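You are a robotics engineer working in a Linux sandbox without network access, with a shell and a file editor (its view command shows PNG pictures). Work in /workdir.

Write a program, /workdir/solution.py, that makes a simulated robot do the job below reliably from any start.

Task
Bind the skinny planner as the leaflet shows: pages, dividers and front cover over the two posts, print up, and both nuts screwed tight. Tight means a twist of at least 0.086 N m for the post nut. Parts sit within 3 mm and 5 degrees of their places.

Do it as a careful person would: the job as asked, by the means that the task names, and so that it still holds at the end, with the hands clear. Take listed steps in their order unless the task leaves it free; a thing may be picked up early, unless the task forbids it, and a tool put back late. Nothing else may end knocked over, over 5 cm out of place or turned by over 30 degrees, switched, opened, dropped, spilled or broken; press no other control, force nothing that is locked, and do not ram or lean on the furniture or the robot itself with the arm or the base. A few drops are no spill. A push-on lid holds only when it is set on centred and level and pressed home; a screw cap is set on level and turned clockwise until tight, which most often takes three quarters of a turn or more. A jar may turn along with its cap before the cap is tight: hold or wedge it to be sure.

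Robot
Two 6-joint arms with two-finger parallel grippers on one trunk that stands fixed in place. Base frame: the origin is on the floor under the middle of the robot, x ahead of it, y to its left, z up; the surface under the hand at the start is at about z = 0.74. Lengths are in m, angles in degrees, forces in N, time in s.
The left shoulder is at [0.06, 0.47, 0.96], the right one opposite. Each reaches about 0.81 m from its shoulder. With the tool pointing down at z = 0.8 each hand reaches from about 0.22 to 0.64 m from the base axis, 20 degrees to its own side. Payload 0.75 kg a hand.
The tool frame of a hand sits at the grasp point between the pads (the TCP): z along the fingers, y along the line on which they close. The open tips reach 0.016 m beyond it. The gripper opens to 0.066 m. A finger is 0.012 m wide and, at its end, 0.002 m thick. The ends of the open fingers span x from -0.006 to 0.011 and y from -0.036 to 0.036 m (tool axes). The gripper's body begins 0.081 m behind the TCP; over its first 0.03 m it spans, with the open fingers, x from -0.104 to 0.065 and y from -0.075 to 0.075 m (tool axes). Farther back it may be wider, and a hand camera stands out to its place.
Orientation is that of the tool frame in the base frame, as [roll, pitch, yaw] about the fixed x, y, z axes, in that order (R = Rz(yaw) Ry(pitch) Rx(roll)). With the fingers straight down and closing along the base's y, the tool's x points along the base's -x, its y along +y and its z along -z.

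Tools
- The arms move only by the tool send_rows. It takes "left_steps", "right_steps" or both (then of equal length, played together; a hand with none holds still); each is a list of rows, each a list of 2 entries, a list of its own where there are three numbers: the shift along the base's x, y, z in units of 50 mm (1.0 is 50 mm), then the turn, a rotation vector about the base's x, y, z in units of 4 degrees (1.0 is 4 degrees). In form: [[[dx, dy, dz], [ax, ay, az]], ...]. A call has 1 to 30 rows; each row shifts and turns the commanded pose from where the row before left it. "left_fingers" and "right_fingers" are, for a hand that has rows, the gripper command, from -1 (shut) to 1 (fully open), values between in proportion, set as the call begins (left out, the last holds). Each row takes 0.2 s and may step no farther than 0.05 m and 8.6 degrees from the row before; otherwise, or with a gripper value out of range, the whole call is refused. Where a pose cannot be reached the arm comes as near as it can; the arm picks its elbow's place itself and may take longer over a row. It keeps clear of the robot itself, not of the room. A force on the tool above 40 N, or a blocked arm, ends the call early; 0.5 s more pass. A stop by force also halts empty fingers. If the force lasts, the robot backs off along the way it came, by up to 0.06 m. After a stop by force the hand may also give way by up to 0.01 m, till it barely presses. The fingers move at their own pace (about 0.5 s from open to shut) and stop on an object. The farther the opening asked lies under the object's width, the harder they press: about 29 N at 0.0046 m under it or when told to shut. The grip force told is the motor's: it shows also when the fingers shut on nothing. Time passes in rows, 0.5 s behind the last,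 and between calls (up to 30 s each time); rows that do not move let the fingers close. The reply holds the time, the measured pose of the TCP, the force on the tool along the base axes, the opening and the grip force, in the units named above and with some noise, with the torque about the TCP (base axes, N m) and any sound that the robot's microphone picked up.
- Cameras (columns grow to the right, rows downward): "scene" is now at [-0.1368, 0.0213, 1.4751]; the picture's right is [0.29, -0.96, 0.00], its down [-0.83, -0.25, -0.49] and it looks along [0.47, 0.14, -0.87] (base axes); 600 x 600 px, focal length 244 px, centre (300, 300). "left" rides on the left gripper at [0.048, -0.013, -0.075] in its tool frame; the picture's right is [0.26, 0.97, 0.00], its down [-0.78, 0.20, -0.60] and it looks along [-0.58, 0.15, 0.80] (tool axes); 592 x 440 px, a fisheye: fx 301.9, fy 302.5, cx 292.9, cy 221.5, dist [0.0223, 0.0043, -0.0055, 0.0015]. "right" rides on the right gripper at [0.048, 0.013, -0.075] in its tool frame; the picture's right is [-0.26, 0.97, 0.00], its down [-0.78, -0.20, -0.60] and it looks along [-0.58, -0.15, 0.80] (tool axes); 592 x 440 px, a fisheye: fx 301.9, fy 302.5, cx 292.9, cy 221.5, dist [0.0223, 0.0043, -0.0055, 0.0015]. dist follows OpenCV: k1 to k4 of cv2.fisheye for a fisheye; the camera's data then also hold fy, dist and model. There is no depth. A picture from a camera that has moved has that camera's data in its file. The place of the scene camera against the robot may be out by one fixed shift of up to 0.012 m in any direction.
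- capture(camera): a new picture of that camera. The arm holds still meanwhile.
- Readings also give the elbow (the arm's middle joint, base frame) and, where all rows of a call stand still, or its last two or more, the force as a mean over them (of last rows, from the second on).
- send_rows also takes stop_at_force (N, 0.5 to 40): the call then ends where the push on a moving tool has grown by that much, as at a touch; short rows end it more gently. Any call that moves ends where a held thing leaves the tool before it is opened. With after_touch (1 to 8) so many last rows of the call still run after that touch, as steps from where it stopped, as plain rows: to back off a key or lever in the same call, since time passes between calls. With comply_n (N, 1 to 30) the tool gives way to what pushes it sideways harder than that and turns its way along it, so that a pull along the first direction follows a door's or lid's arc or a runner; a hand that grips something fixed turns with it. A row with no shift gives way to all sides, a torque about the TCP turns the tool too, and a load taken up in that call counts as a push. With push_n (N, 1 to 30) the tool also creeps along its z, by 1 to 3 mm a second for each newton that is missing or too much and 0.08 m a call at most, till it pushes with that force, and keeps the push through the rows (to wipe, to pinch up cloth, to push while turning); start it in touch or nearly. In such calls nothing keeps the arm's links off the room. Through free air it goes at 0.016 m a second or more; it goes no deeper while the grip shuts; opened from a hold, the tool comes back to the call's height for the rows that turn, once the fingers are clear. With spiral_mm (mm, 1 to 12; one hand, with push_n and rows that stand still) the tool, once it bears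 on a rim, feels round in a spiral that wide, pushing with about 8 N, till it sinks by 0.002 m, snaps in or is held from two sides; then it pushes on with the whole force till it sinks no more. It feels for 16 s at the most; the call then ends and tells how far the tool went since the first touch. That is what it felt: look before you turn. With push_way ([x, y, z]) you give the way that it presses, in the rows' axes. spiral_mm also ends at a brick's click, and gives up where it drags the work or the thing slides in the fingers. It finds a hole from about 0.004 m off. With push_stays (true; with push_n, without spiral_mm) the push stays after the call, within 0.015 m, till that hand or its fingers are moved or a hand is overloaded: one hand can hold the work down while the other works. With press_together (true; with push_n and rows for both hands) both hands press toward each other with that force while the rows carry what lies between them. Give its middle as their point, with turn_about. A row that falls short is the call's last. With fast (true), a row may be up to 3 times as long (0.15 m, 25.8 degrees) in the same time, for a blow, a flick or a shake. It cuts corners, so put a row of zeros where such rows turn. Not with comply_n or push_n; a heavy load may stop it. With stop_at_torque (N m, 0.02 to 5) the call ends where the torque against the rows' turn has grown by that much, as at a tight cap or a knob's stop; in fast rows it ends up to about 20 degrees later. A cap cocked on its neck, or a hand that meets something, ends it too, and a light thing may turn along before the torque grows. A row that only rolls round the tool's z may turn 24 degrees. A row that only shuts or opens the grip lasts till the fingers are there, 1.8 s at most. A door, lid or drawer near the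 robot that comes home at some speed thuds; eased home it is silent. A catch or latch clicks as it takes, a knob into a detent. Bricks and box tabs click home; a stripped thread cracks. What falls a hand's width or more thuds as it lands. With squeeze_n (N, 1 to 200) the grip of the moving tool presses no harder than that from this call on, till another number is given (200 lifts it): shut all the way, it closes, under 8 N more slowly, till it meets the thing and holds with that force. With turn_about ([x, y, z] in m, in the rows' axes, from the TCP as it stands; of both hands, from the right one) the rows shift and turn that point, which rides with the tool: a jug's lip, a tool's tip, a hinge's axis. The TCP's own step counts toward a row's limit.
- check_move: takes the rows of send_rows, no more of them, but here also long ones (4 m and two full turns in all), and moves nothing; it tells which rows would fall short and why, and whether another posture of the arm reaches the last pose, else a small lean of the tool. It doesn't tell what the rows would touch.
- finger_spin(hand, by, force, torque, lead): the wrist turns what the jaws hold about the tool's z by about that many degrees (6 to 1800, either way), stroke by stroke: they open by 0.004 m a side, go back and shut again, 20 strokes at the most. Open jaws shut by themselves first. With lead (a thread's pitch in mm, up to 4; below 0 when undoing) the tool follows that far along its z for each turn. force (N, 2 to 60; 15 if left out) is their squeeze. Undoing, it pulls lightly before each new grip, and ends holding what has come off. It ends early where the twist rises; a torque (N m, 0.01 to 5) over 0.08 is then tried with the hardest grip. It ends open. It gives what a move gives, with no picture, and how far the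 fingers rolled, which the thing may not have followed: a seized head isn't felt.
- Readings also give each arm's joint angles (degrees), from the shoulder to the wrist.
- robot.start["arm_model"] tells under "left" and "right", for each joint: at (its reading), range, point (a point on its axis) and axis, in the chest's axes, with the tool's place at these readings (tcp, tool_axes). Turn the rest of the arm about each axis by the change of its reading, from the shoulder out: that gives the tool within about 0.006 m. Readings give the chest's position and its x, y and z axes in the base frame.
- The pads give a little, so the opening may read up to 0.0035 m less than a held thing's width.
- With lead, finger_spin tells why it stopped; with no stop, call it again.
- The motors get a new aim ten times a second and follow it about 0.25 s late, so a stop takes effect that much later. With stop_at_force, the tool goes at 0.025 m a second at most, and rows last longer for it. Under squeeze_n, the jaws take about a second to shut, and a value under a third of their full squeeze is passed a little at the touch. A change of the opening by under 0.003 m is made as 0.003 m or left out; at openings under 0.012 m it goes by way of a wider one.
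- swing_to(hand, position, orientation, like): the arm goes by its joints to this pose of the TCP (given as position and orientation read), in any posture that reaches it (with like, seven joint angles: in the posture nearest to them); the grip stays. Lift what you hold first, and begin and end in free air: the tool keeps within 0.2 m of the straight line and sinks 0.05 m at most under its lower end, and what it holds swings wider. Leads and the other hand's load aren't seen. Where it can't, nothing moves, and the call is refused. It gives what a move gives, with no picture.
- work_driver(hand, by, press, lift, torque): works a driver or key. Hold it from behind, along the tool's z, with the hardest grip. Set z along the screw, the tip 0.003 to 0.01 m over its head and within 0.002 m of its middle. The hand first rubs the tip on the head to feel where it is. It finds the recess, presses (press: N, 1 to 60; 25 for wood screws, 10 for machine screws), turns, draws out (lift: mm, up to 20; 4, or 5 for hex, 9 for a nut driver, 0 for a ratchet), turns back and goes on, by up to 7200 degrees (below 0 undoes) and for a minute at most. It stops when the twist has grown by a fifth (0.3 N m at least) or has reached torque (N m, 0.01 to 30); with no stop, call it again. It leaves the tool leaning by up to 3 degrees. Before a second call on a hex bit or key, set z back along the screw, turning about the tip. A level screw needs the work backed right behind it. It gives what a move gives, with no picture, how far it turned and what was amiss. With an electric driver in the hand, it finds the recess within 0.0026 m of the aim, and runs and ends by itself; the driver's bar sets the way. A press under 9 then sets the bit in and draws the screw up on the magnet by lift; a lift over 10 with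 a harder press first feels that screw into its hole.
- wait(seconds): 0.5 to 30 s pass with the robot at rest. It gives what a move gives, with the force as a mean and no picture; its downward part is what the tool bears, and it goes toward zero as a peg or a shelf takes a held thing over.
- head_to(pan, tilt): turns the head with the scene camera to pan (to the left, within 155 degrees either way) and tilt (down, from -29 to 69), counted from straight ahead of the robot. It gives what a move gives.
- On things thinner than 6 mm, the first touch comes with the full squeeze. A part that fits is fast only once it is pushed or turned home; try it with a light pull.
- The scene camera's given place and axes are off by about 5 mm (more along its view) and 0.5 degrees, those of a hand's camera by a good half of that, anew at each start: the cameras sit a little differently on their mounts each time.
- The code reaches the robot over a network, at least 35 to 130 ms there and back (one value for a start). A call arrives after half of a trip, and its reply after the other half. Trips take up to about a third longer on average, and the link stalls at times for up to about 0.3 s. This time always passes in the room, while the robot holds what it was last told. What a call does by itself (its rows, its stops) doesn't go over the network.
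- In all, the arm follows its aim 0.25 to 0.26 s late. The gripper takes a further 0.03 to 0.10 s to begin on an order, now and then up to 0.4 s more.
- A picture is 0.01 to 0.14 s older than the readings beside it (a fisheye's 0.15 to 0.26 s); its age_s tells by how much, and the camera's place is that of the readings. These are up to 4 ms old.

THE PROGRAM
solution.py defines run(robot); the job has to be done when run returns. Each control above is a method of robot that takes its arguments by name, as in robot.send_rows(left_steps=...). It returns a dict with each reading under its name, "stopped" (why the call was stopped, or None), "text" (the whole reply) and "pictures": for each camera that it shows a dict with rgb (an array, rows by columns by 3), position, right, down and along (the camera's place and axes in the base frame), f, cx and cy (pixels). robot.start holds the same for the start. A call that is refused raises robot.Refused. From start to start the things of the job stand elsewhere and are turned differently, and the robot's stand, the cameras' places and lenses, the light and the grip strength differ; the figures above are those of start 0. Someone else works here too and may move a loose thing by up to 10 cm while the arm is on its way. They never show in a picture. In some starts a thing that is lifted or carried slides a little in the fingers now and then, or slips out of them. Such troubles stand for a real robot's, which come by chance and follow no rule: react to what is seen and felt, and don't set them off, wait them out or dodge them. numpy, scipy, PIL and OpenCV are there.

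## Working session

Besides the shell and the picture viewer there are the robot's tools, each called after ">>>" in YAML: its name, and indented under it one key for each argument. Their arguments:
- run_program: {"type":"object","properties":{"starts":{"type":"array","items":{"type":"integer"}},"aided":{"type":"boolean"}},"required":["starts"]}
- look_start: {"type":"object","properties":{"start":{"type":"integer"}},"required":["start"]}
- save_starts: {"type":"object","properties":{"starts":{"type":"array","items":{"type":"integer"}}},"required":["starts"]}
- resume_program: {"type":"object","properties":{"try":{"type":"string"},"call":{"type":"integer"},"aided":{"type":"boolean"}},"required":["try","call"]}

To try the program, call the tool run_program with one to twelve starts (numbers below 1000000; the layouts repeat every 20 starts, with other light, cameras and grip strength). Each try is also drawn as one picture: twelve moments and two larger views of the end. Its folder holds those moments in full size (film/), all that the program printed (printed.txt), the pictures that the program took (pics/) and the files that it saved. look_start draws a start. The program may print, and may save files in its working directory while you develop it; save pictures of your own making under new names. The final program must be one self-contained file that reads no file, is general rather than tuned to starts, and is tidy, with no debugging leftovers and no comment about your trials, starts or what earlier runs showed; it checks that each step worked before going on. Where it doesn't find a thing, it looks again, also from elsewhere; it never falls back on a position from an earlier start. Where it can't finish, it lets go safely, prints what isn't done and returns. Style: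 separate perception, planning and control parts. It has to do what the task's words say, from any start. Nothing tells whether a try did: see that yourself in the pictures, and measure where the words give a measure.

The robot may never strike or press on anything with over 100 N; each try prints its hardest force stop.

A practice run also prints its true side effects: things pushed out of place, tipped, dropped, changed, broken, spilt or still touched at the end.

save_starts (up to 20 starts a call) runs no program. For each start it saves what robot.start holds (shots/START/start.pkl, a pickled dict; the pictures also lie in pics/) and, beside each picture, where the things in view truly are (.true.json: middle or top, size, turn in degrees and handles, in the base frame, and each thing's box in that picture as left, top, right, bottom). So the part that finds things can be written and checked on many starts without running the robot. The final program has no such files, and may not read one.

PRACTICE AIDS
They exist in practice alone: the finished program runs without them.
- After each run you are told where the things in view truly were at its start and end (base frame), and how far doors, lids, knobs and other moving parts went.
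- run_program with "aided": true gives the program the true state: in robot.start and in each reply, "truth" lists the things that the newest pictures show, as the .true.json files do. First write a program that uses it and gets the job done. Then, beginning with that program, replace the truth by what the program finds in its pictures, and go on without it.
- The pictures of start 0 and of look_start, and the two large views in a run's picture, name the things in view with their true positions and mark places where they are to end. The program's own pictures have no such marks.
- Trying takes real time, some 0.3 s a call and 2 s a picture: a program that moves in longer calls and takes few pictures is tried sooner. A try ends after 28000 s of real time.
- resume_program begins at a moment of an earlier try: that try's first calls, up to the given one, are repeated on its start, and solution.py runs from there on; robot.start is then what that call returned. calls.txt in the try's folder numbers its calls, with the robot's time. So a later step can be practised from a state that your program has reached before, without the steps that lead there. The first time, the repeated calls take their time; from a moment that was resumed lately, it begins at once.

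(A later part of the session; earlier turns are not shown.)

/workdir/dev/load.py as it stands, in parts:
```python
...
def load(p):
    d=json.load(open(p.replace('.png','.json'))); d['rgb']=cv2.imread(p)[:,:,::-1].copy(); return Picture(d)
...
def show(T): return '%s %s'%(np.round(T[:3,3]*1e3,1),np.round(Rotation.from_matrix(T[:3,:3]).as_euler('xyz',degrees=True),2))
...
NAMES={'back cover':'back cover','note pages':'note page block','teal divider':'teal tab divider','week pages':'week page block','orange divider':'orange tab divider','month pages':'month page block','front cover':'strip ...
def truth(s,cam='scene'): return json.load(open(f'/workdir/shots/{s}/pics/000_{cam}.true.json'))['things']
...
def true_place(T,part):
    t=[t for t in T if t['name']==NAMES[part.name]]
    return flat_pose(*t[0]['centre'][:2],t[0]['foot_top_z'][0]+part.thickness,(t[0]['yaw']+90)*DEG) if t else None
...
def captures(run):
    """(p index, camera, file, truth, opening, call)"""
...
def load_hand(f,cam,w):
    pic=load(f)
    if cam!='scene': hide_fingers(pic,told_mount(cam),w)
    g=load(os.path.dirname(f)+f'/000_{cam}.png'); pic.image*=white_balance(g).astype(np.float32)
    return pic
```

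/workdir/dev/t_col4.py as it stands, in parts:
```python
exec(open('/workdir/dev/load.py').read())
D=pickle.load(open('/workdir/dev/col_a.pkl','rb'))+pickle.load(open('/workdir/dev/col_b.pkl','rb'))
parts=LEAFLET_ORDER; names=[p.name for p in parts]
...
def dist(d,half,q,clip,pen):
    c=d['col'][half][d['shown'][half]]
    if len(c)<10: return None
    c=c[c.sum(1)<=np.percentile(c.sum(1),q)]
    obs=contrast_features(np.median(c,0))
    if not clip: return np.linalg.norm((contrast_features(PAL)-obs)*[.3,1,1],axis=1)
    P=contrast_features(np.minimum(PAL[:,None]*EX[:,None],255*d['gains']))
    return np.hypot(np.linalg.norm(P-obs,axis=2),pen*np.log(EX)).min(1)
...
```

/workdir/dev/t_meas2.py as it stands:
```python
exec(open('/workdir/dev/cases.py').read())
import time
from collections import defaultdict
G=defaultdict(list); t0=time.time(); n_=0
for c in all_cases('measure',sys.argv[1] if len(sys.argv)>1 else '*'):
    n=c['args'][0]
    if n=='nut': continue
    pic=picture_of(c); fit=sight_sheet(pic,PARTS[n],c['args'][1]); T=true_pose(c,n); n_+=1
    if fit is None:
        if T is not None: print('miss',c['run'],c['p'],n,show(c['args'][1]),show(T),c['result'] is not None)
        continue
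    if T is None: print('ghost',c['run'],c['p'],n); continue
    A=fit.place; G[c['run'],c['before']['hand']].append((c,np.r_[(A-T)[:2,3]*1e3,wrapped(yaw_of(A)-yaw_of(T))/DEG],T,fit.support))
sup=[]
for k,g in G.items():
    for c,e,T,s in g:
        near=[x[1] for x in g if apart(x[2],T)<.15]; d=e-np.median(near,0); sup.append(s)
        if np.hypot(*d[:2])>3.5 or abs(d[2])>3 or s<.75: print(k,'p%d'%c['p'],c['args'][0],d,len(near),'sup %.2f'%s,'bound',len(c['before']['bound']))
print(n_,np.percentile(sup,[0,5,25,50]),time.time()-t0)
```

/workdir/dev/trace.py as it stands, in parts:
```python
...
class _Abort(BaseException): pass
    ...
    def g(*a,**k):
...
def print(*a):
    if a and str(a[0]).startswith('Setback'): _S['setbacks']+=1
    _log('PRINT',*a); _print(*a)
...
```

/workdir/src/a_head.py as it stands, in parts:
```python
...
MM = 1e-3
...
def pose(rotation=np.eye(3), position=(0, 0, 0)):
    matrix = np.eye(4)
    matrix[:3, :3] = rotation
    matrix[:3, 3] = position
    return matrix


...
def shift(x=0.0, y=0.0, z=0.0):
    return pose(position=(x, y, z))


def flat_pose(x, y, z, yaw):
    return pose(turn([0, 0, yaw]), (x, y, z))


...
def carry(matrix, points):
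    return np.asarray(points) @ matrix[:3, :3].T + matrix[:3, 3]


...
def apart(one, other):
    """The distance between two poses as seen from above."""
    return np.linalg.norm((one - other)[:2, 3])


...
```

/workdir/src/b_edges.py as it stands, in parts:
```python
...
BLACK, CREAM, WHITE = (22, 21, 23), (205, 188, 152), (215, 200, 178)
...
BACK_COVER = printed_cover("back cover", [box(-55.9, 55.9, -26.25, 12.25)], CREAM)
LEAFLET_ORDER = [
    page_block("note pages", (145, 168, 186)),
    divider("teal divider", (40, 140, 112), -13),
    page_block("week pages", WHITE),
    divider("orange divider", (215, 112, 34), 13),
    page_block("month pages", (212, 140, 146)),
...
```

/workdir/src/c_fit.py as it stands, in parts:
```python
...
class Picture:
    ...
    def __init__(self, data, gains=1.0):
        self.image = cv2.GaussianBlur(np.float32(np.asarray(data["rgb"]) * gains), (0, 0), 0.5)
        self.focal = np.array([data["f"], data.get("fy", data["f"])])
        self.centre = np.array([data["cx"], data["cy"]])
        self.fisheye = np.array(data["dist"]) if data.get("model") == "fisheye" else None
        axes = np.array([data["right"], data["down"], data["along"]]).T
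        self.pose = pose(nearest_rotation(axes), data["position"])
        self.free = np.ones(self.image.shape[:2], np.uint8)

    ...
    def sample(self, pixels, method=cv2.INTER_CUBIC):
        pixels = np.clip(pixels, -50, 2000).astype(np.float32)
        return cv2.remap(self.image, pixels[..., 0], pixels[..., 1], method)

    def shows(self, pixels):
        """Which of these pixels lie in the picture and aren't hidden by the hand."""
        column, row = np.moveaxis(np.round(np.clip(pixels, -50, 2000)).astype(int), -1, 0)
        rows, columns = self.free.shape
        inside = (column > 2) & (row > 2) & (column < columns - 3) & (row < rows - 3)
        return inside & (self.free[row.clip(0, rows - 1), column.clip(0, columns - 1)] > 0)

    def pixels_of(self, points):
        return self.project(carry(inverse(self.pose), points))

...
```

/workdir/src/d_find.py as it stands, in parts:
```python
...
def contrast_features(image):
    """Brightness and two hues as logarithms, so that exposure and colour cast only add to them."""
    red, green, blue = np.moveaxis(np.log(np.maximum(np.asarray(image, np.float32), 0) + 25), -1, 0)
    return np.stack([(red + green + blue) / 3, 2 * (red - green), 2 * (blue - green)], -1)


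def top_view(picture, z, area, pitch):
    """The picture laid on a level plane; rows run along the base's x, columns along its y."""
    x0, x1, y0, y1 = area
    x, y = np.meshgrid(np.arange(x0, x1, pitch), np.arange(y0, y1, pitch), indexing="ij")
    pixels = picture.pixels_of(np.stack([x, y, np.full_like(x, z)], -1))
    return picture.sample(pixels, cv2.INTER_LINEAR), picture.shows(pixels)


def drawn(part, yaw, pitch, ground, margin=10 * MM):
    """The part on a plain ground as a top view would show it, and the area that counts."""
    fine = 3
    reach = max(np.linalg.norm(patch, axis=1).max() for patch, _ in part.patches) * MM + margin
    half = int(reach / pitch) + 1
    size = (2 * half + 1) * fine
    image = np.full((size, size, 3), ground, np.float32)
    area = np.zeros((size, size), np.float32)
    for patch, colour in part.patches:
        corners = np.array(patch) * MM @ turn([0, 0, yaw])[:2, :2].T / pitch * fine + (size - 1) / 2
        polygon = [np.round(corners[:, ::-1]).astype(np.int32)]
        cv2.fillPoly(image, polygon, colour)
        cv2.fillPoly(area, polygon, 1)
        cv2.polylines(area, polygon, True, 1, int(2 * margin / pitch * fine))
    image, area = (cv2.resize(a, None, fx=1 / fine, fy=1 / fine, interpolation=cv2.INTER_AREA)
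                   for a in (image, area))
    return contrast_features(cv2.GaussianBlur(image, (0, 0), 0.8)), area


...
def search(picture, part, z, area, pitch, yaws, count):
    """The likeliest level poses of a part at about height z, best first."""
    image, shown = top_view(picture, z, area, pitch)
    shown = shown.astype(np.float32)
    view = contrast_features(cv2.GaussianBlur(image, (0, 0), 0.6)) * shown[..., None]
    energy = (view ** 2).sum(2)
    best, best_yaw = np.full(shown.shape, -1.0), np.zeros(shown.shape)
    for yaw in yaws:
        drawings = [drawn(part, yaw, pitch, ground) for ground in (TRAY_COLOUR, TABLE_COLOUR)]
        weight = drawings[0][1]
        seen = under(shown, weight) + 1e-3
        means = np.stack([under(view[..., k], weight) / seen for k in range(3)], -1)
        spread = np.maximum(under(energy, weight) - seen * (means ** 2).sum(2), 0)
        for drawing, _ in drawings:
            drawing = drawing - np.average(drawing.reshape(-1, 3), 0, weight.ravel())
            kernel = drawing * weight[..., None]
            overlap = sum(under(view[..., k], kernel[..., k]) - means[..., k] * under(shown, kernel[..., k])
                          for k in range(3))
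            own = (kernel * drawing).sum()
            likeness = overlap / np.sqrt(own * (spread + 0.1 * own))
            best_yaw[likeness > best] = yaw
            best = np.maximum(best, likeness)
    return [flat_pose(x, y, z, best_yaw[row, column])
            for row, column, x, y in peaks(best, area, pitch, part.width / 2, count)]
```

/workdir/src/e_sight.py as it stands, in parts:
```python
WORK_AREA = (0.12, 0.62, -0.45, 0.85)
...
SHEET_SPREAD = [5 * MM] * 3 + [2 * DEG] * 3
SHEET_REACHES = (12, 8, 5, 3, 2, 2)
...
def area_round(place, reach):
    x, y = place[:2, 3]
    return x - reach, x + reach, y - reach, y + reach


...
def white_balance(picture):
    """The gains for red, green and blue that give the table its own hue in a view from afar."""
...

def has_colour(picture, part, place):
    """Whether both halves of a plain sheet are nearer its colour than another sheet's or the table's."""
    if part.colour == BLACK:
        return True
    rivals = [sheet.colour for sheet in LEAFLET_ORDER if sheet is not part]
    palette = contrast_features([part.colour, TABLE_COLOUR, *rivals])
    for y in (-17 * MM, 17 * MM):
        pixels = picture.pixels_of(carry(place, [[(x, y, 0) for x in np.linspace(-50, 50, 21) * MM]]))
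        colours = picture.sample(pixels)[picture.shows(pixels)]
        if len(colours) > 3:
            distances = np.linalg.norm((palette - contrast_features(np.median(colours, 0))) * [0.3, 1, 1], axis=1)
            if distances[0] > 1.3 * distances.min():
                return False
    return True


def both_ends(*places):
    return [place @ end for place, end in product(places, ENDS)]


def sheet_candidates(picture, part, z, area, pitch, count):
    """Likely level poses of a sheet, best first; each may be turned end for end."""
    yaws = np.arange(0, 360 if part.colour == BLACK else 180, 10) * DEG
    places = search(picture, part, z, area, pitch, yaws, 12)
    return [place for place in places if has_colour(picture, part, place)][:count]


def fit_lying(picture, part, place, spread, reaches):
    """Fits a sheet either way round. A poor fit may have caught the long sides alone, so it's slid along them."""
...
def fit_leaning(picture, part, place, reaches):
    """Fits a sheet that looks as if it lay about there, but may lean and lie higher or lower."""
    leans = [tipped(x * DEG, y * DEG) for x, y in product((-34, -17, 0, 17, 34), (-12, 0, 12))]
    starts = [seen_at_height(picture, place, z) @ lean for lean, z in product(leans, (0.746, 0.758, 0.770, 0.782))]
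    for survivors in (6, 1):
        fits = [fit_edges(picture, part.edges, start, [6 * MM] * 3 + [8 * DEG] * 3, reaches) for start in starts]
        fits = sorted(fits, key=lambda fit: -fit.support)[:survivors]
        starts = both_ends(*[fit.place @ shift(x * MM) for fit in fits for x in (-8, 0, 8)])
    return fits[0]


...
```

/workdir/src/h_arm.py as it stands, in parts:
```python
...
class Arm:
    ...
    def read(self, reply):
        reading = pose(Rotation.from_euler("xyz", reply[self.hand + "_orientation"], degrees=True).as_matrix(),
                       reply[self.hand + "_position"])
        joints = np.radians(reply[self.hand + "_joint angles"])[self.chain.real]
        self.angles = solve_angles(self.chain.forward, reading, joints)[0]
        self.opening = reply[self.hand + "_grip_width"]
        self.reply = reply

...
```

```bash
cd /workdir && cat >> dev/t_col4.py <<'EOF'
print()
for d in D:
    ds=[x for x in (dist(d,h,60,1,.2) for h in (slice(0,3),slice(3,6))) if x is not None]; k=names.index(d['name'])
    if not np.all([x<=1.3*x.min() for x in ds],0)[k]:
        print(d['tag'],d['name'][:4],'h%.2f s%.2f'%(d['h'],d['sup']),[ (np.median(d['col'][h][d['shown'][h]],0).round() if d['shown'][h].sum()>9 else None) for h in (slice(0,3),slice(3,6))],[x.round(2) for x in ds])
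EOF
python dev/t_col4.py | tail -26 | cut -c1-260
```

```text
('018_start200', 9, 'left') week h0.89 s0.99 [array([180., 162., 136.], dtype=float32), array([186., 168., 144.], dtype=float32)] [array([0.58, 1.82, 0.14, 1.51, 0.57, 0.94, 0.14]), array([0.62, 1.83, 0.16, 1.48, 0.6 , 0.92, 0.12])]
('018_start200', 12, 'left') week h0.90 s0.92 [array([157., 143., 121.], dtype=float32), array([174., 160., 140.], dtype=float32)] [array([0.67, 1.81, 0.18, 1.41, 0.65, 0.82, 0.11]), array([0.56, 1.77, 0.07, 1.56, 0.56, 0.88, 0.21])]
('018_start200', 30, 'right') note h0.89 s0.78 [array([168., 183., 193.], dtype=float32), array([150., 112., 117.], dtype=float32)] [array([0.14, 1.47, 0.4 , 1.97, 0.45, 0.96, 0.46]), array([0.68, 2.03, 0.42, 1.57, 0.27, 0.73, 0.55])]
('018_start200', 31, 'right') note h0.89 s0.79 [array([147., 162., 171.], dtype=float32), array([132.,  99., 103.], dtype=float32)] [array([0.14, 1.48, 0.39, 1.94, 0.54, 0.86, 0.54]), array([0.69, 2.  , 0.43, 1.51, 0.25, 0.65, 0.55])]
('018_start200', 44, 'left') week h0.89 s0.98 [array([169., 154., 134.], dtype=float32), array([164., 150., 128.], dtype=float32)] [array([0.68, 1.84, 0.19, 1.43, 0.66, 0.89, 0.09]), array([0.69, 1.82, 0.2 , 1.39, 0.65, 0.84, 0.09])]
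('018_start200', 45, 'left') week h0.89 s0.98 [array([178., 161., 139.], dtype=float32), array([174., 157., 134.], dtype=float32)] [array([0.64, 1.83, 0.17, 1.46, 0.63, 0.9 , 0.11]), array([0.69, 1.84, 0.19, 1.41, 0.65, 0.86, 0.1 ])]
('018_start202', 126, 'left') mont h0.88 s0.78 [array([263., 243., 238.], dtype=float32), array([264., 231., 216.], dtype=float32)] [array([0.17, 1.81, 0.14, 1.87, 0.13, 1.24, 0.18]), array([0.26, 1.89, 0.14, 1.75, 0.25, 1.23, 0.24])]
('018_start203', 3, 'scene') note h1.49 s0.79 [array([ 96., 116., 136.], dtype=float32), array([ 89., 106., 123.], dtype=float32)] [array([0.15, 1.39, 0.65, 2.05, 0.82, 0.69, 0.83]), array([0.28, 1.41, 0.43, 1.62, 0.69, 0.21, 0.54])]
('018_start207', 27, 'scene') note h1.47 s0.78 [array([135., 156., 177.], dtype=float32), array([126., 144., 162.], dtype=float32)] [array([0.05, 1.33, 0.57, 2.06, 0.59, 0.84, 0.59]), array([0.34, 1.34, 0.52, 1.62, 0.76, 0.22, 0.57])]
('018_start209', 30, 'right') note h0.89 s0.79 [array([141., 161., 170.], dtype=float32), array([82., 54., 56.], dtype=float32)] [array([0.1 , 1.45, 0.46, 1.98, 0.65, 0.87, 0.65]), array([0.88, 2.08, 0.68, 1.39, 0.22, 0.61, 0.72])]
('018_start209', 31, 'right') note h0.89 s0.79 [array([148., 169., 178.], dtype=float32), array([85., 55., 59.], dtype=float32)] [array([0.1 , 1.45, 0.46, 2.  , 0.63, 0.91, 0.63]), array([0.94, 2.14, 0.7 , 1.32, 0.22, 0.67, 0.73])]
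('018_start210', 34, 'right') week h0.89 s0.78 [array([145., 161., 172.], dtype=float32), array([130., 133., 141.], dtype=float32)] [array([0.08, 1.43, 0.45, 1.98, 0.55, 0.83, 0.56]), array([0.3 , 1.69, 0.31, 1.74, 0.65, 0.62, 0.54])]
('018_start210', 35, 'right') week h0.89 s0.78 [array([146., 162., 175.], dtype=float32), array([135., 138., 148.], dtype=float32)] [array([0.09, 1.43, 0.45, 1.97, 0.55, 0.83, 0.55]), array([0.27, 1.66, 0.32, 1.77, 0.63, 0.64, 0.56])]
('018_start214', 10, 'left') week h0.89 s0.81 [array([144., 130., 110.], dtype=float32), array([143., 131., 111.], dtype=float32)] [array([0.71, 1.78, 0.24, 1.33, 0.68, 0.81, 0.07]), array([0.67, 1.75, 0.21, 1.32, 0.63, 0.72, 0.12])]
('018_start217', 4, 'left') oran h1.08 s0.83 [array([278., 231., 125.], dtype=float32), array([278., 231., 142.], dtype=float32)] [array([0.93, 2.17, 0.9 , 0.85, 0.93, 1.62, 0.63]), array([0.89, 2.16, 0.86, 0.9 , 0.89, 1.59, 0.59])]
('018_start217', 5, 'left') oran h1.08 s0.83 [array([277., 225., 121.], dtype=float32), array([277., 224., 137.], dtype=float32)] [array([0.95, 2.22, 0.92, 0.86, 0.95, 1.62, 0.65]), array([0.92, 2.21, 0.89, 0.89, 0.92, 1.6 , 0.62])]
('018_start217', 6, 'left') oran h0.91 s0.86 [array([277., 216., 115.], dtype=float32), array([278., 214., 119.], dtype=float32)] [array([1.  , 2.3 , 0.96, 0.86, 1.  , 1.64, 0.7 ]), array([0.96, 2.29, 0.92, 0.91, 0.96, 1.61, 0.66])]
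('018_start217', 7, 'left') oran h0.91 s0.86 [array([277., 232., 125.], dtype=float32), array([278., 231., 130.], dtype=float32)] [array([0.97, 2.17, 0.94, 0.8 , 0.97, 1.65, 0.67]), array([0.92, 2.17, 0.89, 0.87, 0.92, 1.61, 0.62])]
('018_start217', 8, 'left') oran h0.91 s0.86 [array([277., 216., 115.], dtype=float32), array([278., 216., 123.], dtype=float32)] [array([0.97, 2.24, 0.88, 0.93, 0.97, 1.48, 0.62]), array([0.94, 2.27, 0.91, 0.92, 0.94, 1.6 , 0.64])]
('018_start217', 9, 'left') week h0.89 s1.00 [array([253., 223., 182.], dtype=float32), array([278., 256., 228.], dtype=float32)] [array([0.28, 1.88, 0.18, 1.54, 0.27, 1.21, 0.13]), array([0.15, 1.82, 0.08, 1.64, 0.15, 1.31, 0.11])]
('018_start217', 10, 'left') oran h0.89 s0.95 [array([277., 227., 120.], dtype=float32), array([278., 222., 120.], dtype=float32)] [array([0.99, 2.22, 0.96, 0.81, 0.99, 1.66, 0.69]), array([0.96, 2.23, 0.93, 0.86, 0.96, 1.63, 0.66])]
('018_start217', 27, 'left') oran h1.09 s0.82 [array([277., 209., 115.], dtype=float32), array([278., 208., 126.], dtype=float32)] [array([0.98, 2.32, 0.94, 0.9 , 0.98, 1.61, 0.68]), array([0.87, 2.29, 0.83, 1.02, 0.87, 1.54, 0.58])]
('018_start219', 3, 'scene') note h1.50 s0.81 [array([122., 144., 154.], dtype=float32), array([116., 130., 138.], dtype=float32)] [array([0.07, 1.39, 0.52, 1.99, 0.71, 0.79, 0.71]), array([0.6 , 1.27, 0.75, 1.59, 0.94, 0.24, 0.7 ])]
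('018_start219', 25, 'right') note h0.89 s0.82 [array([167., 177., 179.], dtype=float32), array([116.,  81.,  82.], dtype=float32)] [array([0.25, 1.59, 0.3 , 1.9 , 0.44, 0.91, 0.45]), array([0.81, 2.06, 0.54, 1.4 , 0.15, 0.62, 0.62])]
('018_start219', 25, 'right') mont h0.89 s0.81 [array([236., 169., 157.], dtype=float32), array([183., 131., 110.], dtype=float32)] [array([0.56, 2.1 , 0.34, 1.48, 0.45, 1.08, 0.3 ]), array([0.81, 2.14, 0.48, 1.24, 0.45, 0.97, 0.37])]
('018_start219', 26, 'right') note h0.89 s0.84 [array([169., 178., 180.], dtype=float32), array([112.,  83.,  83.], dtype=float32)] [array([0.23, 1.56, 0.31, 1.92, 0.43, 0.94, 0.43]), array([0.79, 2.03, 0.51, 1.39, 0.17, 0.62, 0.58])]
```

```bash
cd /workdir && python - <<'EOF'
def sub(f,old,new,count=1):
    s=open('src/'+f).read(); assert s.count(old)>=1,(f,old); open('src/'+f,'w').write(s.replace(old,new,count))
s=open('src/e_sight.py').read()
a=s.index('def has_colour'); b=s.index('def both_ends')
s=s[:a]+'''def colour_misses(picture, colour):
    """How far a seen colour is from each sheet's own, under the exposure and glare that suit it best."""
    exposures, glares = np.array(list(product(np.geomspace(0.4, 2.5, 40), (0, 20, 40)))).T
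    own = np.array([sheet.colour for sheet in LEAFLET_ORDER])[:, None]
    shades = contrast_features(np.minimum((own + glares[:, None]) * exposures[:, None], picture.ceiling))
    misses = np.linalg.norm(shades - contrast_features(colour), axis=2)
    return np.hypot(misses, 0.2 * np.log(exposures)).min(1)


def has_colour(picture, part, place):
    """Whether both halves of a plain sheet are about as near its colour as to another sheet's."""
    for side in () if part.colour == BLACK else (-1, 1):
        grid = [(x, side * y, 0) for x, y in product(range(-52, 53, 4), (10, 16, 22))]
        pixels = picture.pixels_of(carry(place, np.array([grid]) * MM))
        colours = picture.sample(pixels)[picture.shows(pixels)]
        if len(colours) > 10:
            darker = colours[colours.sum(1) <= np.percentile(colours.sum(1), 70)]
            misses = colour_misses(picture, np.median(darker, 0))
            if misses[LEAFLET_ORDER.index(part)] > 1.3 * misses.min():
                return False
    return True


'''+s[b:]
open('src/e_sight.py','w').write(s)
sub('c_fit.py','''        self.focal = np''','''        self.ceiling = 255 * gains
        self.focal = np''')
EOF
cat > dev/t_col5.py <<'EOF'
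exec(open('/workdir/dev/load.py').read())
D=pickle.load(open('/workdir/dev/col_a.pkl','rb'))+pickle.load(open('/workdir/dev/col_b.pkl','rb'))
names=[p.name for p in LEAFLET_ORDER]
class P: pass
own=[];wrong=[]
for d in D:
    P.ceiling=255*d['gains']; ds=[]
    for h in (slice(0,3),slice(3,6)):
        c=d['col'][h][d['shown'][h]]
        if len(c)>10: ds.append(colour_misses(P,np.median(c[c.sum(1)<=np.percentile(c.sum(1),70)],0)))
    ok=np.all([x<=1.3*x.min() for x in ds],0); k=names.index(d['name'])
    if not ok[k]: own.append((d['tag'],d['name'][:4]))
    wrong+=[(d['tag'],d['name'][:4],names[j][:4]) for j in np.flatnonzero(ok[:5]) if j!=k]
print(len(own),own); print(len(wrong),wrong)
EOF
python dev/t_col5.py; python dev/t_meas2.py | grep -v "back cover\|right.*teal"
```

```text
9 [(('018_start200', 30, 'right'), 'note'), (('018_start200', 31, 'right'), 'note'), (('018_start202', 126, 'left'), 'mont'), (('018_start209', 30, 'right'), 'note'), (('018_start209', 31, 'right'), 'note'), (('018_start210', 34, 'right'), 'week'), (('018_start210', 35, 'right'), 'week'), (('018_start219', 25, 'right'), 'note'), (('018_start219', 26, 'right'), 'note')]
0 []
miss 018_start200 88 week pages [321.2 451.2 763. ] [ 0.    0.   90.64] [367. 254.   0.] [ 0.  0. 69.] False
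miss 018_start200 93 week pages [322.4 454.8 763. ] [ 0.    0.   87.46] [367. 254.   0.] [ 0.  0. 69.] False
miss 018_start200 98 week pages [373.1 251.6 763. ] [ 0.  0. 69.] [367. 254.   0.] [ 0.  0. 69.] True
('018_start214', 'left') p46 note pages [-10.51  -2.51   2.73] 2 sup 0.92 bound 1
253 [0.83 0.87 0.97 1.  ] 60.68992018699646
```

```bash
cd /workdir && cat dev/tv.sh; awk '$3 ~ /^p(7[6-9]|8[0-9]|9[0-9]|10[0-2])$/' runs/018_start200/trace.txt | cut -c1-200 | head -70
```

```text
#!/bin/bash
# tv.sh RUN from to : compact trace view
sed -n "${2:-1},${3:-9999}p" /workdir/runs/$1/trace.txt | sed -e 's/ F\[[^]]*\]//; s/ c[0-9]* */ /; s/|0\.0 0\.0 /|/g; s/|-0\.0 -*0\.0 /|/g; s/|0\.0 -0\.0 /|/g; s/ -> None//; s/  */ /g; s/hold<0.0 0.0 0.0|0.0>/hold0/' | cut -c1-${4:-200}
 407.2 c286  p76    = sight_sheet teal divider <342.9 254.5 751.0|0.0 0.0 69.5> -> fit 0.97 <342.8 254.4 751.2|-0.1 0.2 69.4>  
 407.2 c286  p76    = sight_posts <342.8 254.4 775.2|0.0 0.0 69.4> -> fit 0.90 <341.7 253.9 775.2|-0.0 -0.0 69.4>  
 407.2 c286  p76    = note_if_bound teal divider <342.8 254.4 751.2|-0.1 0.2 69.4> -> True  
 407.2 c286  p76  > bind_sheet week pages
 407.2 c287  p76    = choose_leg week pages <330.1 429.1 763.0|0.0 0.0 -1.2> <342.8 254.4 780.0|0.0 0.0 69.4> -> leg 0.2 left hold<0.0 0.0 0.0|0.0 0.0 0.0> <330.1 429.1 763.0|0.0 0.0 -1.2>-><342.8 254
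 412.9 c289  p77    = sight_sheet week pages <330.1 429.1 763.0|0.0 0.0 -1.2> -> fit 1.00 <328.6 428.8 762.9|-0.1 0.1 -1.3>  
 420.7 c294  p77    = pick week pages leg 0.2 left hold<0.0 0.0 0.0|0.0 0.0 0.0> <328.6 428.8 762.9|0.0 0.0 -1.3>-><342.8 254.4 780.0|0.0 0.0 69.4> last -> None toolT<330.5 430.3 820.6|-0.0 0.3 -1.1> 
 420.7 c294  p77    > thread_sheet 
 424.7 c296  p78      TRUE weekpage(424,251,790|69,t2)
 424.7 c296  p78      = sight_held week pages <430.8 250.8 797.2|1.5 -0.4 69.5> -> fit 0.85 <430.0 250.0 793.4|1.6 1.0 69.2>  
 424.7 c296  p78      = look_with_load  -> . toolT<430.3 249.3 802.4|1.5 -0.4 69.5> w55.3 F[-5.9, 4.7, 1.5] gripT<-0.7 -0.3 9.1|-0.1 -1.4 0.3> 
 424.7 c296  p78      = sight_level_sheet teal divider <342.8 254.4 751.0|0.0 0.0 69.4> -> fit 0.94 <342.3 253.8 751.5|-0.2 0.1 69.4>  
 424.7 c296  p78      = sight_posts <342.2 254.0 775.2|0.0 0.0 69.4> -> fit 1.00 <341.0 253.2 775.2|-0.0 0.0 69.4>  
 461.9 c311  p78      = set_on left T<341.0 252.4 789.3|-0.1 -1.4 69.7> -> None err [-0.5  0.6 -3.3  0.1  0.2  0.3] 
 461.9 c312  p79      TRUE weekpage(334,255,774|69,t10)
 461.9 c313  p80      = sight_held week pages <340.1 254.0 777.2|0.2 -0.1 69.7> -> fit 0.61 <339.3 254.1 777.4|1.3 -0.0 69.5>  
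 461.9 c313  p80      = look_with_load  -> . toolT<340.2 253.1 786.3|0.1 -1.5 70.0> w54.9 F[1.0, 0.0, 6.4] gripT<-0.6 -1.0 8.9|-1.1 -1.5 0.4> 
 465.4 c316  p81      TRUE tealtab(335,261,749|69,t0) weekpage(424,250,800|69,t9)
 465.4 c317  p82      = sight_held week pages <429.2 248.6 803.6|0.5 -0.6 69.1> -> fit 0.94 <430.4 248.4 802.8|8.4 -0.4 69.0>  
 465.4 c317  p82      = look_with_load  -> . toolT<430.0 247.6 812.5|-0.6 -2.1 69.5> w54.9 F[-8.3, 5.5, 1.7] gripT<-0.9 1.5 9.6|-8.9 -1.7 0.7> 
 465.4 c317  p82      = sight_level_sheet teal divider <342.2 254.0 751.2|0.0 0.0 69.4> -> fit 0.97 <339.5 254.3 751.6|-0.2 0.0 68.9>  
 465.4 c317  p82      = sight_posts <339.2 254.4 775.3|0.0 0.0 68.9> -> fit 0.98 <338.1 253.6 775.3|-0.0 0.0 69.0>  
 468.6 c318  p82      NOTE send_rows stopped in row 4 (left hand): the held thing left the tool; the commanded pose is now the measured one
 468.6 c318  p82      ! set_on Setback the left arm fell short (stopped in row 4 (left hand): the held thing left the tool; the commanded pose is now the measured one)
 468.6 c318  p82    ! thread_sheet Setback the left arm fell short (stopped in row 4 (left hand): the held thing left the tool; the commanded pose is now the measured one)
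 468.6 c318  p82  ! bind_sheet Setback the left arm fell short (stopped in row 4 (left hand): the held thing left the tool; the commanded pose is now the measured one)
 468.6 c318  p82  PRINT Setback: the left arm fell short (stopped in row 4 (left hand): the held thing left the tool; the commanded pose is now the measured one).
 472.1 c321  p82  > bind_sheet week pages
 472.1 c321  p82    > overview <338.6 253.8 780.0|0.0 0.0 69.3>
 475.9 c324  p83      TRUE weekpage(367,254,752|69,t20)
 475.9 c325  p84    = overview  -> .  
 475.9 c325  p84    = spot_sheets week pages 0.763 [0.1386, 0.5386, 0.0538, 0.4538] 0.55 True -> []  
 480.2 c327  p85    = spot_sheets week pages 0.763 [0.12, 0.62, -0.45, 0.85] 0.55 True -> [<235.3 15.3 763.0|0.0 0.0 97.6>]  (2s cpu)
 480.2 c327  p85    > overview <235.3 15.3 763.0|0.0 0.0 97.6>
 486.6 c330  p86    = overview  -> .  
 486.6 c330  p86    = spot_sheets week pages 0.763 [0.03525, 0.4353, -0.1847, 0.2153] 0.55 True -> []  
 486.6 c330  p86    > overview <340.0 250.0 0.0|0.0 0.0 0.0>
 491.3 c333  p87    = overview  -> .  
 491.3 c333  p87    = spot_sheets week pages 0.763 [0.14, 0.54, 0.05, 0.45] 0.55 True -> [<321.2 451.2 763.0|0.0 0.0 90.6>]  
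 496.4 c336  p88    = sight_sheet week pages <321.2 451.2 763.0|0.0 0.0 90.6> -> None  
 496.4 c336  p88    > overview <340.0 0.0 0.0|0.0 0.0 0.0>
 501.6 c340  p90    = overview  -> .  
 501.6 c340  p90    = spot_sheets week pages 0.763 [0.14, 0.54, -0.2, 0.2] 0.55 True -> [<540.8 104.7 763.0|0.0 0.0 -87.6>]  
 501.6 c340  p90    > overview <340.0 500.0 0.0|0.0 0.0 0.0>
 508.1 c343  p91    = overview  -> .  
 508.1 c343  p91    = spot_sheets week pages 0.763 [0.14, 0.54, 0.3, 0.7] 0.55 True -> [<322.4 454.8 763.0|0.0 0.0 87.5>]  
 512.6 c347  p93    = sight_sheet week pages <322.4 454.8 763.0|0.0 0.0 87.5> -> None  
 512.6 c347  p93    > overview <340.0 -250.0 0.0|0.0 0.0 0.0>
 517.9 c352  p95    = overview  -> .  
 517.9 c352  p95    = spot_sheets week pages 0.763 [0.14, 0.54, -0.45, -0.05] 0.55 True -> []  
 517.9 c352  p95    > overview <340.0 700.0 0.0|0.0 0.0 0.0>
 525.6 c356  p96    = overview  -> .  
 525.6 c356  p96    = spot_sheets week pages 0.763 [0.14, 0.54, 0.5, 0.9] 0.55 True -> []  
 525.6 c356  p96    > overview <460.0 250.0 0.0|0.0 0.0 0.0>
 530.4 c359  p97    = overview  -> .  
 530.4 c359  p97    = spot_sheets week pages 0.763 [0.26, 0.66, 0.05, 0.45] 0.55 True -> [<373.1 251.6 763.0|0.0 0.0 69.0>]  
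 534.6 c362  p98    = sight_sheet week pages <373.1 251.6 763.0|0.0 0.0 69.0> -> fit 0.81 <376.9 255.7 747.0|-19.4 -0.4 -111.1>  
 534.6 c362  p98    = choose_leg week pages <376.9 255.7 747.0|-19.4 -0.4 -111.1> <339.2 254.4 780.0|0.0 0.0 68.9> -> None  (6s cpu)
 544.4 c365  p99    = sight_sheet week pages <376.9 255.7 747.0|-19.4 -0.4 -111.1> -> fit 0.78 <374.7 252.1 753.8|23.1 -0.1 69.0>  
 544.4 c366  p99    = choose_leg week pages <374.7 252.1 753.8|23.1 -0.1 69.0> <339.2 254.4 780.0|0.0 0.0 68.9> -> leg 4.1 left hold<0.0 0.0 0.0|0.0 0.0 180.0> <374.7 252.1 753.8|23.1 -0.1 69.0>-><339
 555.9 c369  p101   = sight_sheet week pages <374.7 252.1 753.8|23.1 -0.1 69.0> -> fit 0.99 <373.9 252.9 754.5|20.3 -0.1 68.8>  
 564.7 c374  p101   = pick week pages leg 4.1 left hold<0.0 0.0 0.0|0.0 0.0 180.0> <373.9 252.9 754.5|20.3 -0.1 68.8>-><339.2 254.4 780.0|0.0 0.0 68.9> last -> None toolT<379.0 254.0 832.3|-20.0 -0.1 
 564.7 c374  p101   > thread_sheet 
 567.0 c376  p102     TRUE weekpage(243,264,803|69,t3)
```

```bash
cd /workdir && python dev/mont.py 018_start200 3 1 84 87 97 98 99 101
```

```text
(no output)
```

View /workdir/m.png

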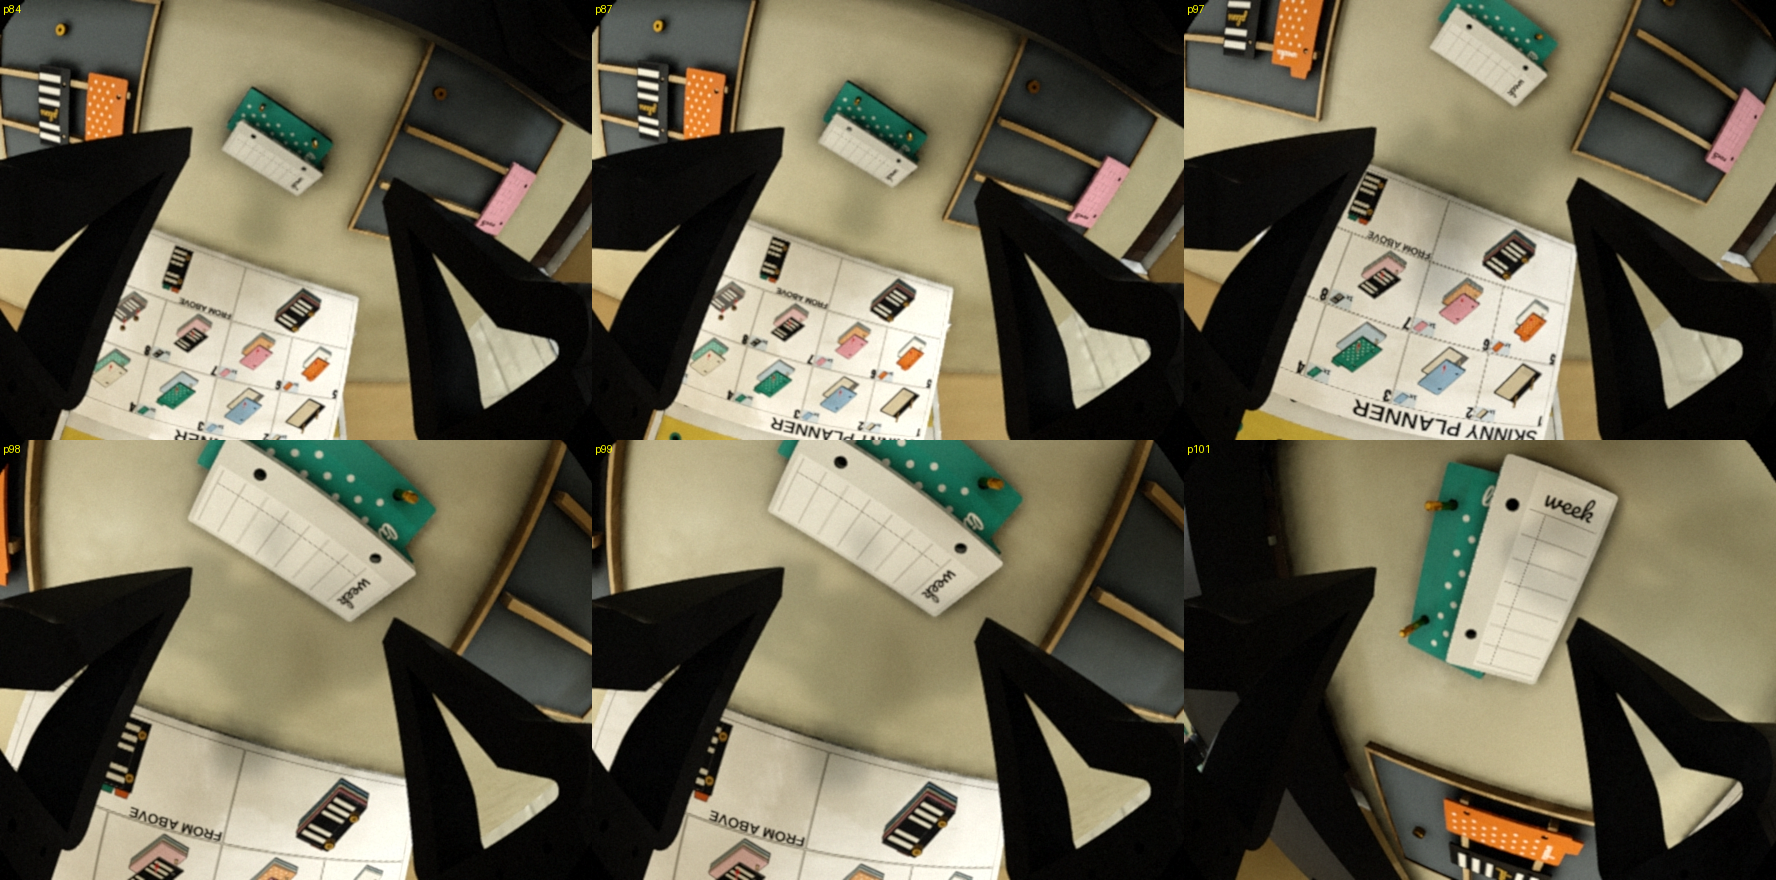

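```bash
cd /workdir && cat > dev/t_drop2.py <<'EOF'
exec(open('/workdir/dev/load.py').read())
import time
run,name=sys.argv[1:3]; part=[p for p in [BACK_COVER]+LEAFLET_ORDER if p.name.startswith(name)][0]
C=captures(run)
for p in map(int,sys.argv[3:]):
    _,cam,f,T,w,c=C[p-1]; pic=load_hand(f,cam,w); t=[t for t in T if t['name']==NAMES[part.name]][0]
    print(p,cam,t['centre'],t['yaw']+90,t['tilt'])
    G=flat_pose(*t['centre'][:2],.763,0); far=pic.pose[2,3]>1
    cands=sheet_candidates(pic,part,.763,area_round(G,.2),3*MM if far else 2.5*MM,4)
    for c in cands:
        t0=time.time(); a=fit_lying(pic,part,c,SHEET_SPREAD,(5,3,2,2) if far else SHEET_REACHES); b=fit_leaning(pic,part,c,(5,3,2,2) if far else SHEET_REACHES)
        print('   cand',show(c),'lying %.2f'%a.support,show(a.place),'leaning %.2f'%b.support,show(b.place),'%.1fs'%(time.time()-t0))
EOF
python dev/t_drop2.py 018_start200 week 84 87 97 98 99
```

```text
84 left [0.367, 0.254, 0.752] 69.0 20
   cand [545. 249. 763.] [ 0.  0. 80.] lying 0.42 [542.7 217.  765.9] [-0.    1.78 80.11] leaning 0.52 [560.8 244.3 738.8] [21.53  0.59 80.75] 0.7s
   cand [554. 306. 763.] [ 0.  0. 80.] lying 0.35 [559.6 327.2 765.9] [  0.33  -0.64 -99.97] leaning 0.52 [567.1 318.4 743.8] [21.94 -1.92 83.57] 0.7s
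   cand [548. 276. 763.] [ 0.  0. 80.] lying 0.32 [547. 247. 766.] [ -0.22  -1.06 -99.56] leaning 0.52 [563.4 280.4 741.3] [22.17  4.92 77.12] 0.7s
   cand [278. 138. 763.] [0. 0. 0.] lying 0.28 [304.6 138.6 766.1] [-0.34 -0.93 -1.3 ] leaning 0.41 [278.1 139.8 789.8] [ 50.03   0.55 178.46] 0.6s
87 left [0.367, 0.254, 0.752] 69.0 20
   cand [551. 306. 763.] [ 0.  0. 80.] lying 0.38 [557.8 326.7 766.5] [ -0.25  -1.55 -99.15] leaning 0.54 [566.5 319.2 743.3] [21.99 -1.31 83.44] 0.6s
   cand [545. 255. 763.] [ 0.  0. 80.] lying 0.42 [542.3 217.1 766. ] [ -0.19  -1.64 -99.83] leaning 0.47 [519.4 243.1 780.3] [29.12  0.55 81.1 ] 0.6s
   cand [239. 357. 763.] [0. 0. 0.] lying 0.35 [210.2 359.8 764.2] [0.65 0.7  1.09] leaning 0.35 [241.1 356.  785. ] [-3.95 -5.61 -1.98] 0.6s
   cand [359. 264. 763.] [ 0.  0. 70.] lying 0.43 [363.8 272.1 762.4] [   0.31   -1.11 -109.19] leaning 0.81 [357.  267.  756.1] [22.73 -0.41 71.34] 0.7s
97 left [0.367, 0.254, 0.752] 69.0 20
   cand [551. 240. 763.] [ 0.  0. 80.] lying 0.37 [548.6 207.4 764.5] [-0.03  1.28 81.19] leaning 0.48 [558.1 235.3 747.4] [ -16.41   -6.62 -101.71] 0.7s
   cand [404. 123. 763.] [0. 0. 0.] lying 0.23 [433.3 123.9 763.3] [ 0.18 -0.09 -0.07] leaning 0.37 [409.8 125.8 785.3] [ 45.8   -5.21 175.91] 0.6s
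   cand [359. 258. 763.] [ 0.  0. 70.] lying 0.56 [356.5 257.9 763.1] [ 0.36 -0.08 71.64] leaning 0.85 [355.5 257.8 760.6] [25.03 -0.94 71.52] 0.7s
   cand [560. 303. 763.] [ 0.  0. 80.] lying 0.38 [565.4 322.9 762.9] [ -0.15  -1.43 -98.7 ] leaning 0.47 [564.3 305.8 746.1] [-27.4    0.54 -97.71] 0.6s
98 left [0.367, 0.254, 0.752] 69.0 20
   cand [374.5 144.  763. ] [  0.   0. 110.] lying 0.30 [378.5 140.7 766.1] [ -0.75  -0.72 108.35] leaning 0.44 [375.3 143.2 769.6] [-18.    -2.76 108.97] 1.2s
   cand [547. 239. 763.] [ 0.  0. 80.] lying 0.33 [548.  236.6 762.5] [ 0.45  1.53 79.78] leaning 0.85 [560.7 234.5 735.1] [37.58  8.91 70.29] 1.2s
   cand [557.  336.5 763. ] [ 0.  0. 80.] lying 0.36 [562.5 342.5 767. ] [  0.04  -0.91 -99.31] leaning 0.69 [574.5 338.  738.1] [-34.15   5.59 -91.54] 1.2s
   cand [349.5 129.  763. ] [0. 0. 0.] lying 0.21 [375.2 127.8 761.2] [0.43 0.41 0.19] leaning 0.57 [352.6 134.1 772.9] [ 46.76  -3.78 175.5 ] 1.0s
99 left [0.367, 0.254, 0.752] 69.0 20
   cand [362. 129. 763.] [0. 0. 0.] lying 0.24 [391.4 130.9 763.3] [  0.23   0.39 179.76] leaning 0.57 [366.4 123.3 761.3] [ 48.81  -4.8  174.35] 1.1s
   cand [542. 199. 763.] [ 0.  0. 80.] lying 0.32 [545.1 204.2 765.3] [ 0.31  0.8  80.69] leaning 0.55 [529.8 188.9 769.5] [41.68 16.13 88.52] 1.1s
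   cand [559.5 339.  763. ] [ 0.  0. 80.] lying 0.36 [557.9 319.1 768.5] [ -0.93  -0.61 -98.85] leaning 0.77 [524.9 315.  775.5] [37.61  0.57 79.7 ] 1.2s
   cand [489.5 354.  763. ] [ 0.  0. 80.] lying 0.31 [498.5 371.8 772.3] [  0.55  -0.53 -98.68] leaning 0.34 [475.2 351.6 779.1] [  29.67   -8.67 -108.41] 1.1s
```

```bash
cd /workdir && cat > dev/t_search.py <<'EOF'
exec(open('/workdir/dev/load.py').read())
cv2.setNumThreads(1)
import random
D=pickle.load(open('/workdir/dev/col_a.pkl','rb'))+pickle.load(open('/workdir/dev/col_b.pkl','rb'))
PARTS={p.name:p for p in LEAFLET_ORDER}
random.seed(1)
S=[(d['tag'],d['name']) for d in D if d['sup']>.85 and d['shown'].mean()>.8 and isinstance(d['tag'][0],str)]
S=random.sample([s for s in S if 'week' in s[1]],40)+random.sample([s for s in S if 'note' in s[1]],30)+random.sample([s for s in S if 'month' in s[1] or 'div' in s[1]],30)
S+=[(('018_start200',p,'left'),'week pages') for p in (84,87,97,98,99,101)]+[(('018_start217',p,'left'),'note pages') for p in (17,29,54)]+[(('018_start205',72,'left'),'note pages')]
CAP={}
old=contrast_features
def variant(part,mode):
    f0=old(part.colour)
    def f(image):
        d=(old(image)-f0)*np.float32([.5,1,1]); n=np.linalg.norm(d,axis=-1,keepdims=True)
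        if mode==1: return d/(.2+n)
        if mode==2: return np.concatenate([d/(.2+n),1.5*n/(.2+n)],-1)
        if mode==3: return np.concatenate([d/(.3+n),n*n/(.04+n*n)],-1)
    return f if mode else old
import re,inspect
src=open('/workdir/src/d_find.py').read()
src=src[src.index('def drawn'):].replace('contrast_features','FEAT').replace('for k in range(3)','for k in range(view.shape[2])').replace('drawing.reshape(-1, 3)','drawing.reshape(weight.size, -1)')
exec(src)
for mode in map(int,sys.argv[1:]):
  R=[]
  for (run,p,cam),name in S:
    if run not in CAP: CAP[run]=captures(run)
    _,cam,f,T,w,c=CAP[run][p-1]; pic=load_hand(f,cam,w); part=PARTS[name]; t=[t for t in T if t['name']==NAMES[name]][0]
    G=flat_pose(*t['centre'][:2],.763,0); FEAT=variant(part,mode)
    C=sheet_candidates(pic,part,.763,WORK_AREA if cam=='scene' else area_round(G,.2),3*MM,8)
    r=[k for k,c in enumerate(C) if apart(c,G)<.025]; R.append(r[0] if r else 9)
  print(mode,''.join(map(str,R[:40])),''.join(map(str,R[40:70])),''.join(map(str,R[70:100])),''.join(map(str,R[100:])),flush=True)
EOF
time (python dev/t_search.py 0 1 & python dev/t_search.py 2 3; wait)
```

```text
0 0000000000000000000000000000000000000000 000900900000000000000000000000 007000000000000000000000000000 6323279000
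2 0000000000000000000000101000000000000000 000900900000000000000000000000 005000000000000000000000000000 0000009000
1 1000010001010000000000101001000000100000 000900900000000001000000000000 006000000000000000000000000000 9905119000
3 0000000000000000000000000000000000000000 000900900000000000000000000000 006000000000000000000000000000 0000009000
real	2m36.918s
user	4m40.248s
sys	0m0.759s
```

```bash
cd /workdir && python - <<'EOF'
def sub(f,old,new,count=1):
    s=open('src/'+f).read(); assert s.count(old)>=1,(f,old); open('src/'+f,'w').write(s.replace(old,new,count))
sub('d_find.py','''def top_view(''','''def unlikeness(image, colour):
    """Which way and how far the image's colours are from one colour; all far ones count alike."""
    way = (contrast_features(image) - contrast_features(colour)) * np.float32([0.5, 1, 1])
    far = np.linalg.norm(way, axis=-1, keepdims=True)
    return np.concatenate([way / (0.3 + far), far ** 2 / (0.04 + far ** 2)], -1)


def top_view(''')
sub('d_find.py','return contrast_features(cv2.GaussianBlur(image, (0, 0), 0.8)), area','return unlikeness(cv2.GaussianBlur(image, (0, 0), 0.8), part.colour), area')
sub('d_find.py','view = contrast_features(cv2.GaussianBlur(image, (0, 0), 0.6)) * shown','view = unlikeness(cv2.GaussianBlur(image, (0, 0), 0.6), part.colour) * shown')
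sub('d_find.py','for k in range(3)], -1)','for k in range(4)], -1)')
sub('d_find.py','drawing.reshape(-1, 3)','drawing.reshape(-1, 4)')
sub('d_find.py','for k in range(3))','for k in range(4))')
sub('e_sight.py','''        starts = both_ends(*[fit.place @ shift(x * MM) for fit in fits for x in (-8, 0, 8)])
    return fits[0]
''','''        starts = both_ends(*[fit.place @ shift(x * MM) for fit in fits for x in (-8, 0, 8)])
    return fits[0]
''')
EOF
cat > dev/t_search2.py <<'EOF'
exec(open('/workdir/dev/load.py').read())
cv2.setNumThreads(1)
if sys.argv[1]=='old':
    exec(open('/workdir/old/src_v2/d_find.py').read())
o=''
for part in [BACK_COVER]+LEAFLET_ORDER:
  o+='\n%-15s'%part.name
  for s in range(20):
    pic=load(f'/workdir/shots/{s}/pics/000_scene.png'); g=white_balance(pic); pic.image*=g.astype(np.float32); pic.ceiling=255*g
    T=true_place(truth(s),part)
    if T is None: o+='-'; continue
    C=sheet_candidates(pic,part,T[2,3],WORK_AREA,3*MM,8); r=[k for k,c in enumerate(C) if apart(c,T)<.03]; o+=str(r[0] if r else 9)
print(sys.argv[1],o)
EOF
time (python dev/t_search2.py old > /tmp/o1 & python dev/t_search2.py new; wait; cat /tmp/o1)
```

```text
new 
back cover     99999999999999999099
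note pages     00000000000000000000
teal divider   00000000000000000000
week pages     00000000000000000000
orange divider 00000000000000000000
month pages    00000002000000000000
front cover    99999399490995599962
old 
back cover     09100000000001000000
note pages     00000000000000000000
teal divider   00000000000000000000
week pages     00000000000000000000
orange divider 00000000000000000000
month pages    00000000000000000000
front cover    00000000000000000000
real	3m31.341s
user	6m10.718s
sys	0m0.168s
```

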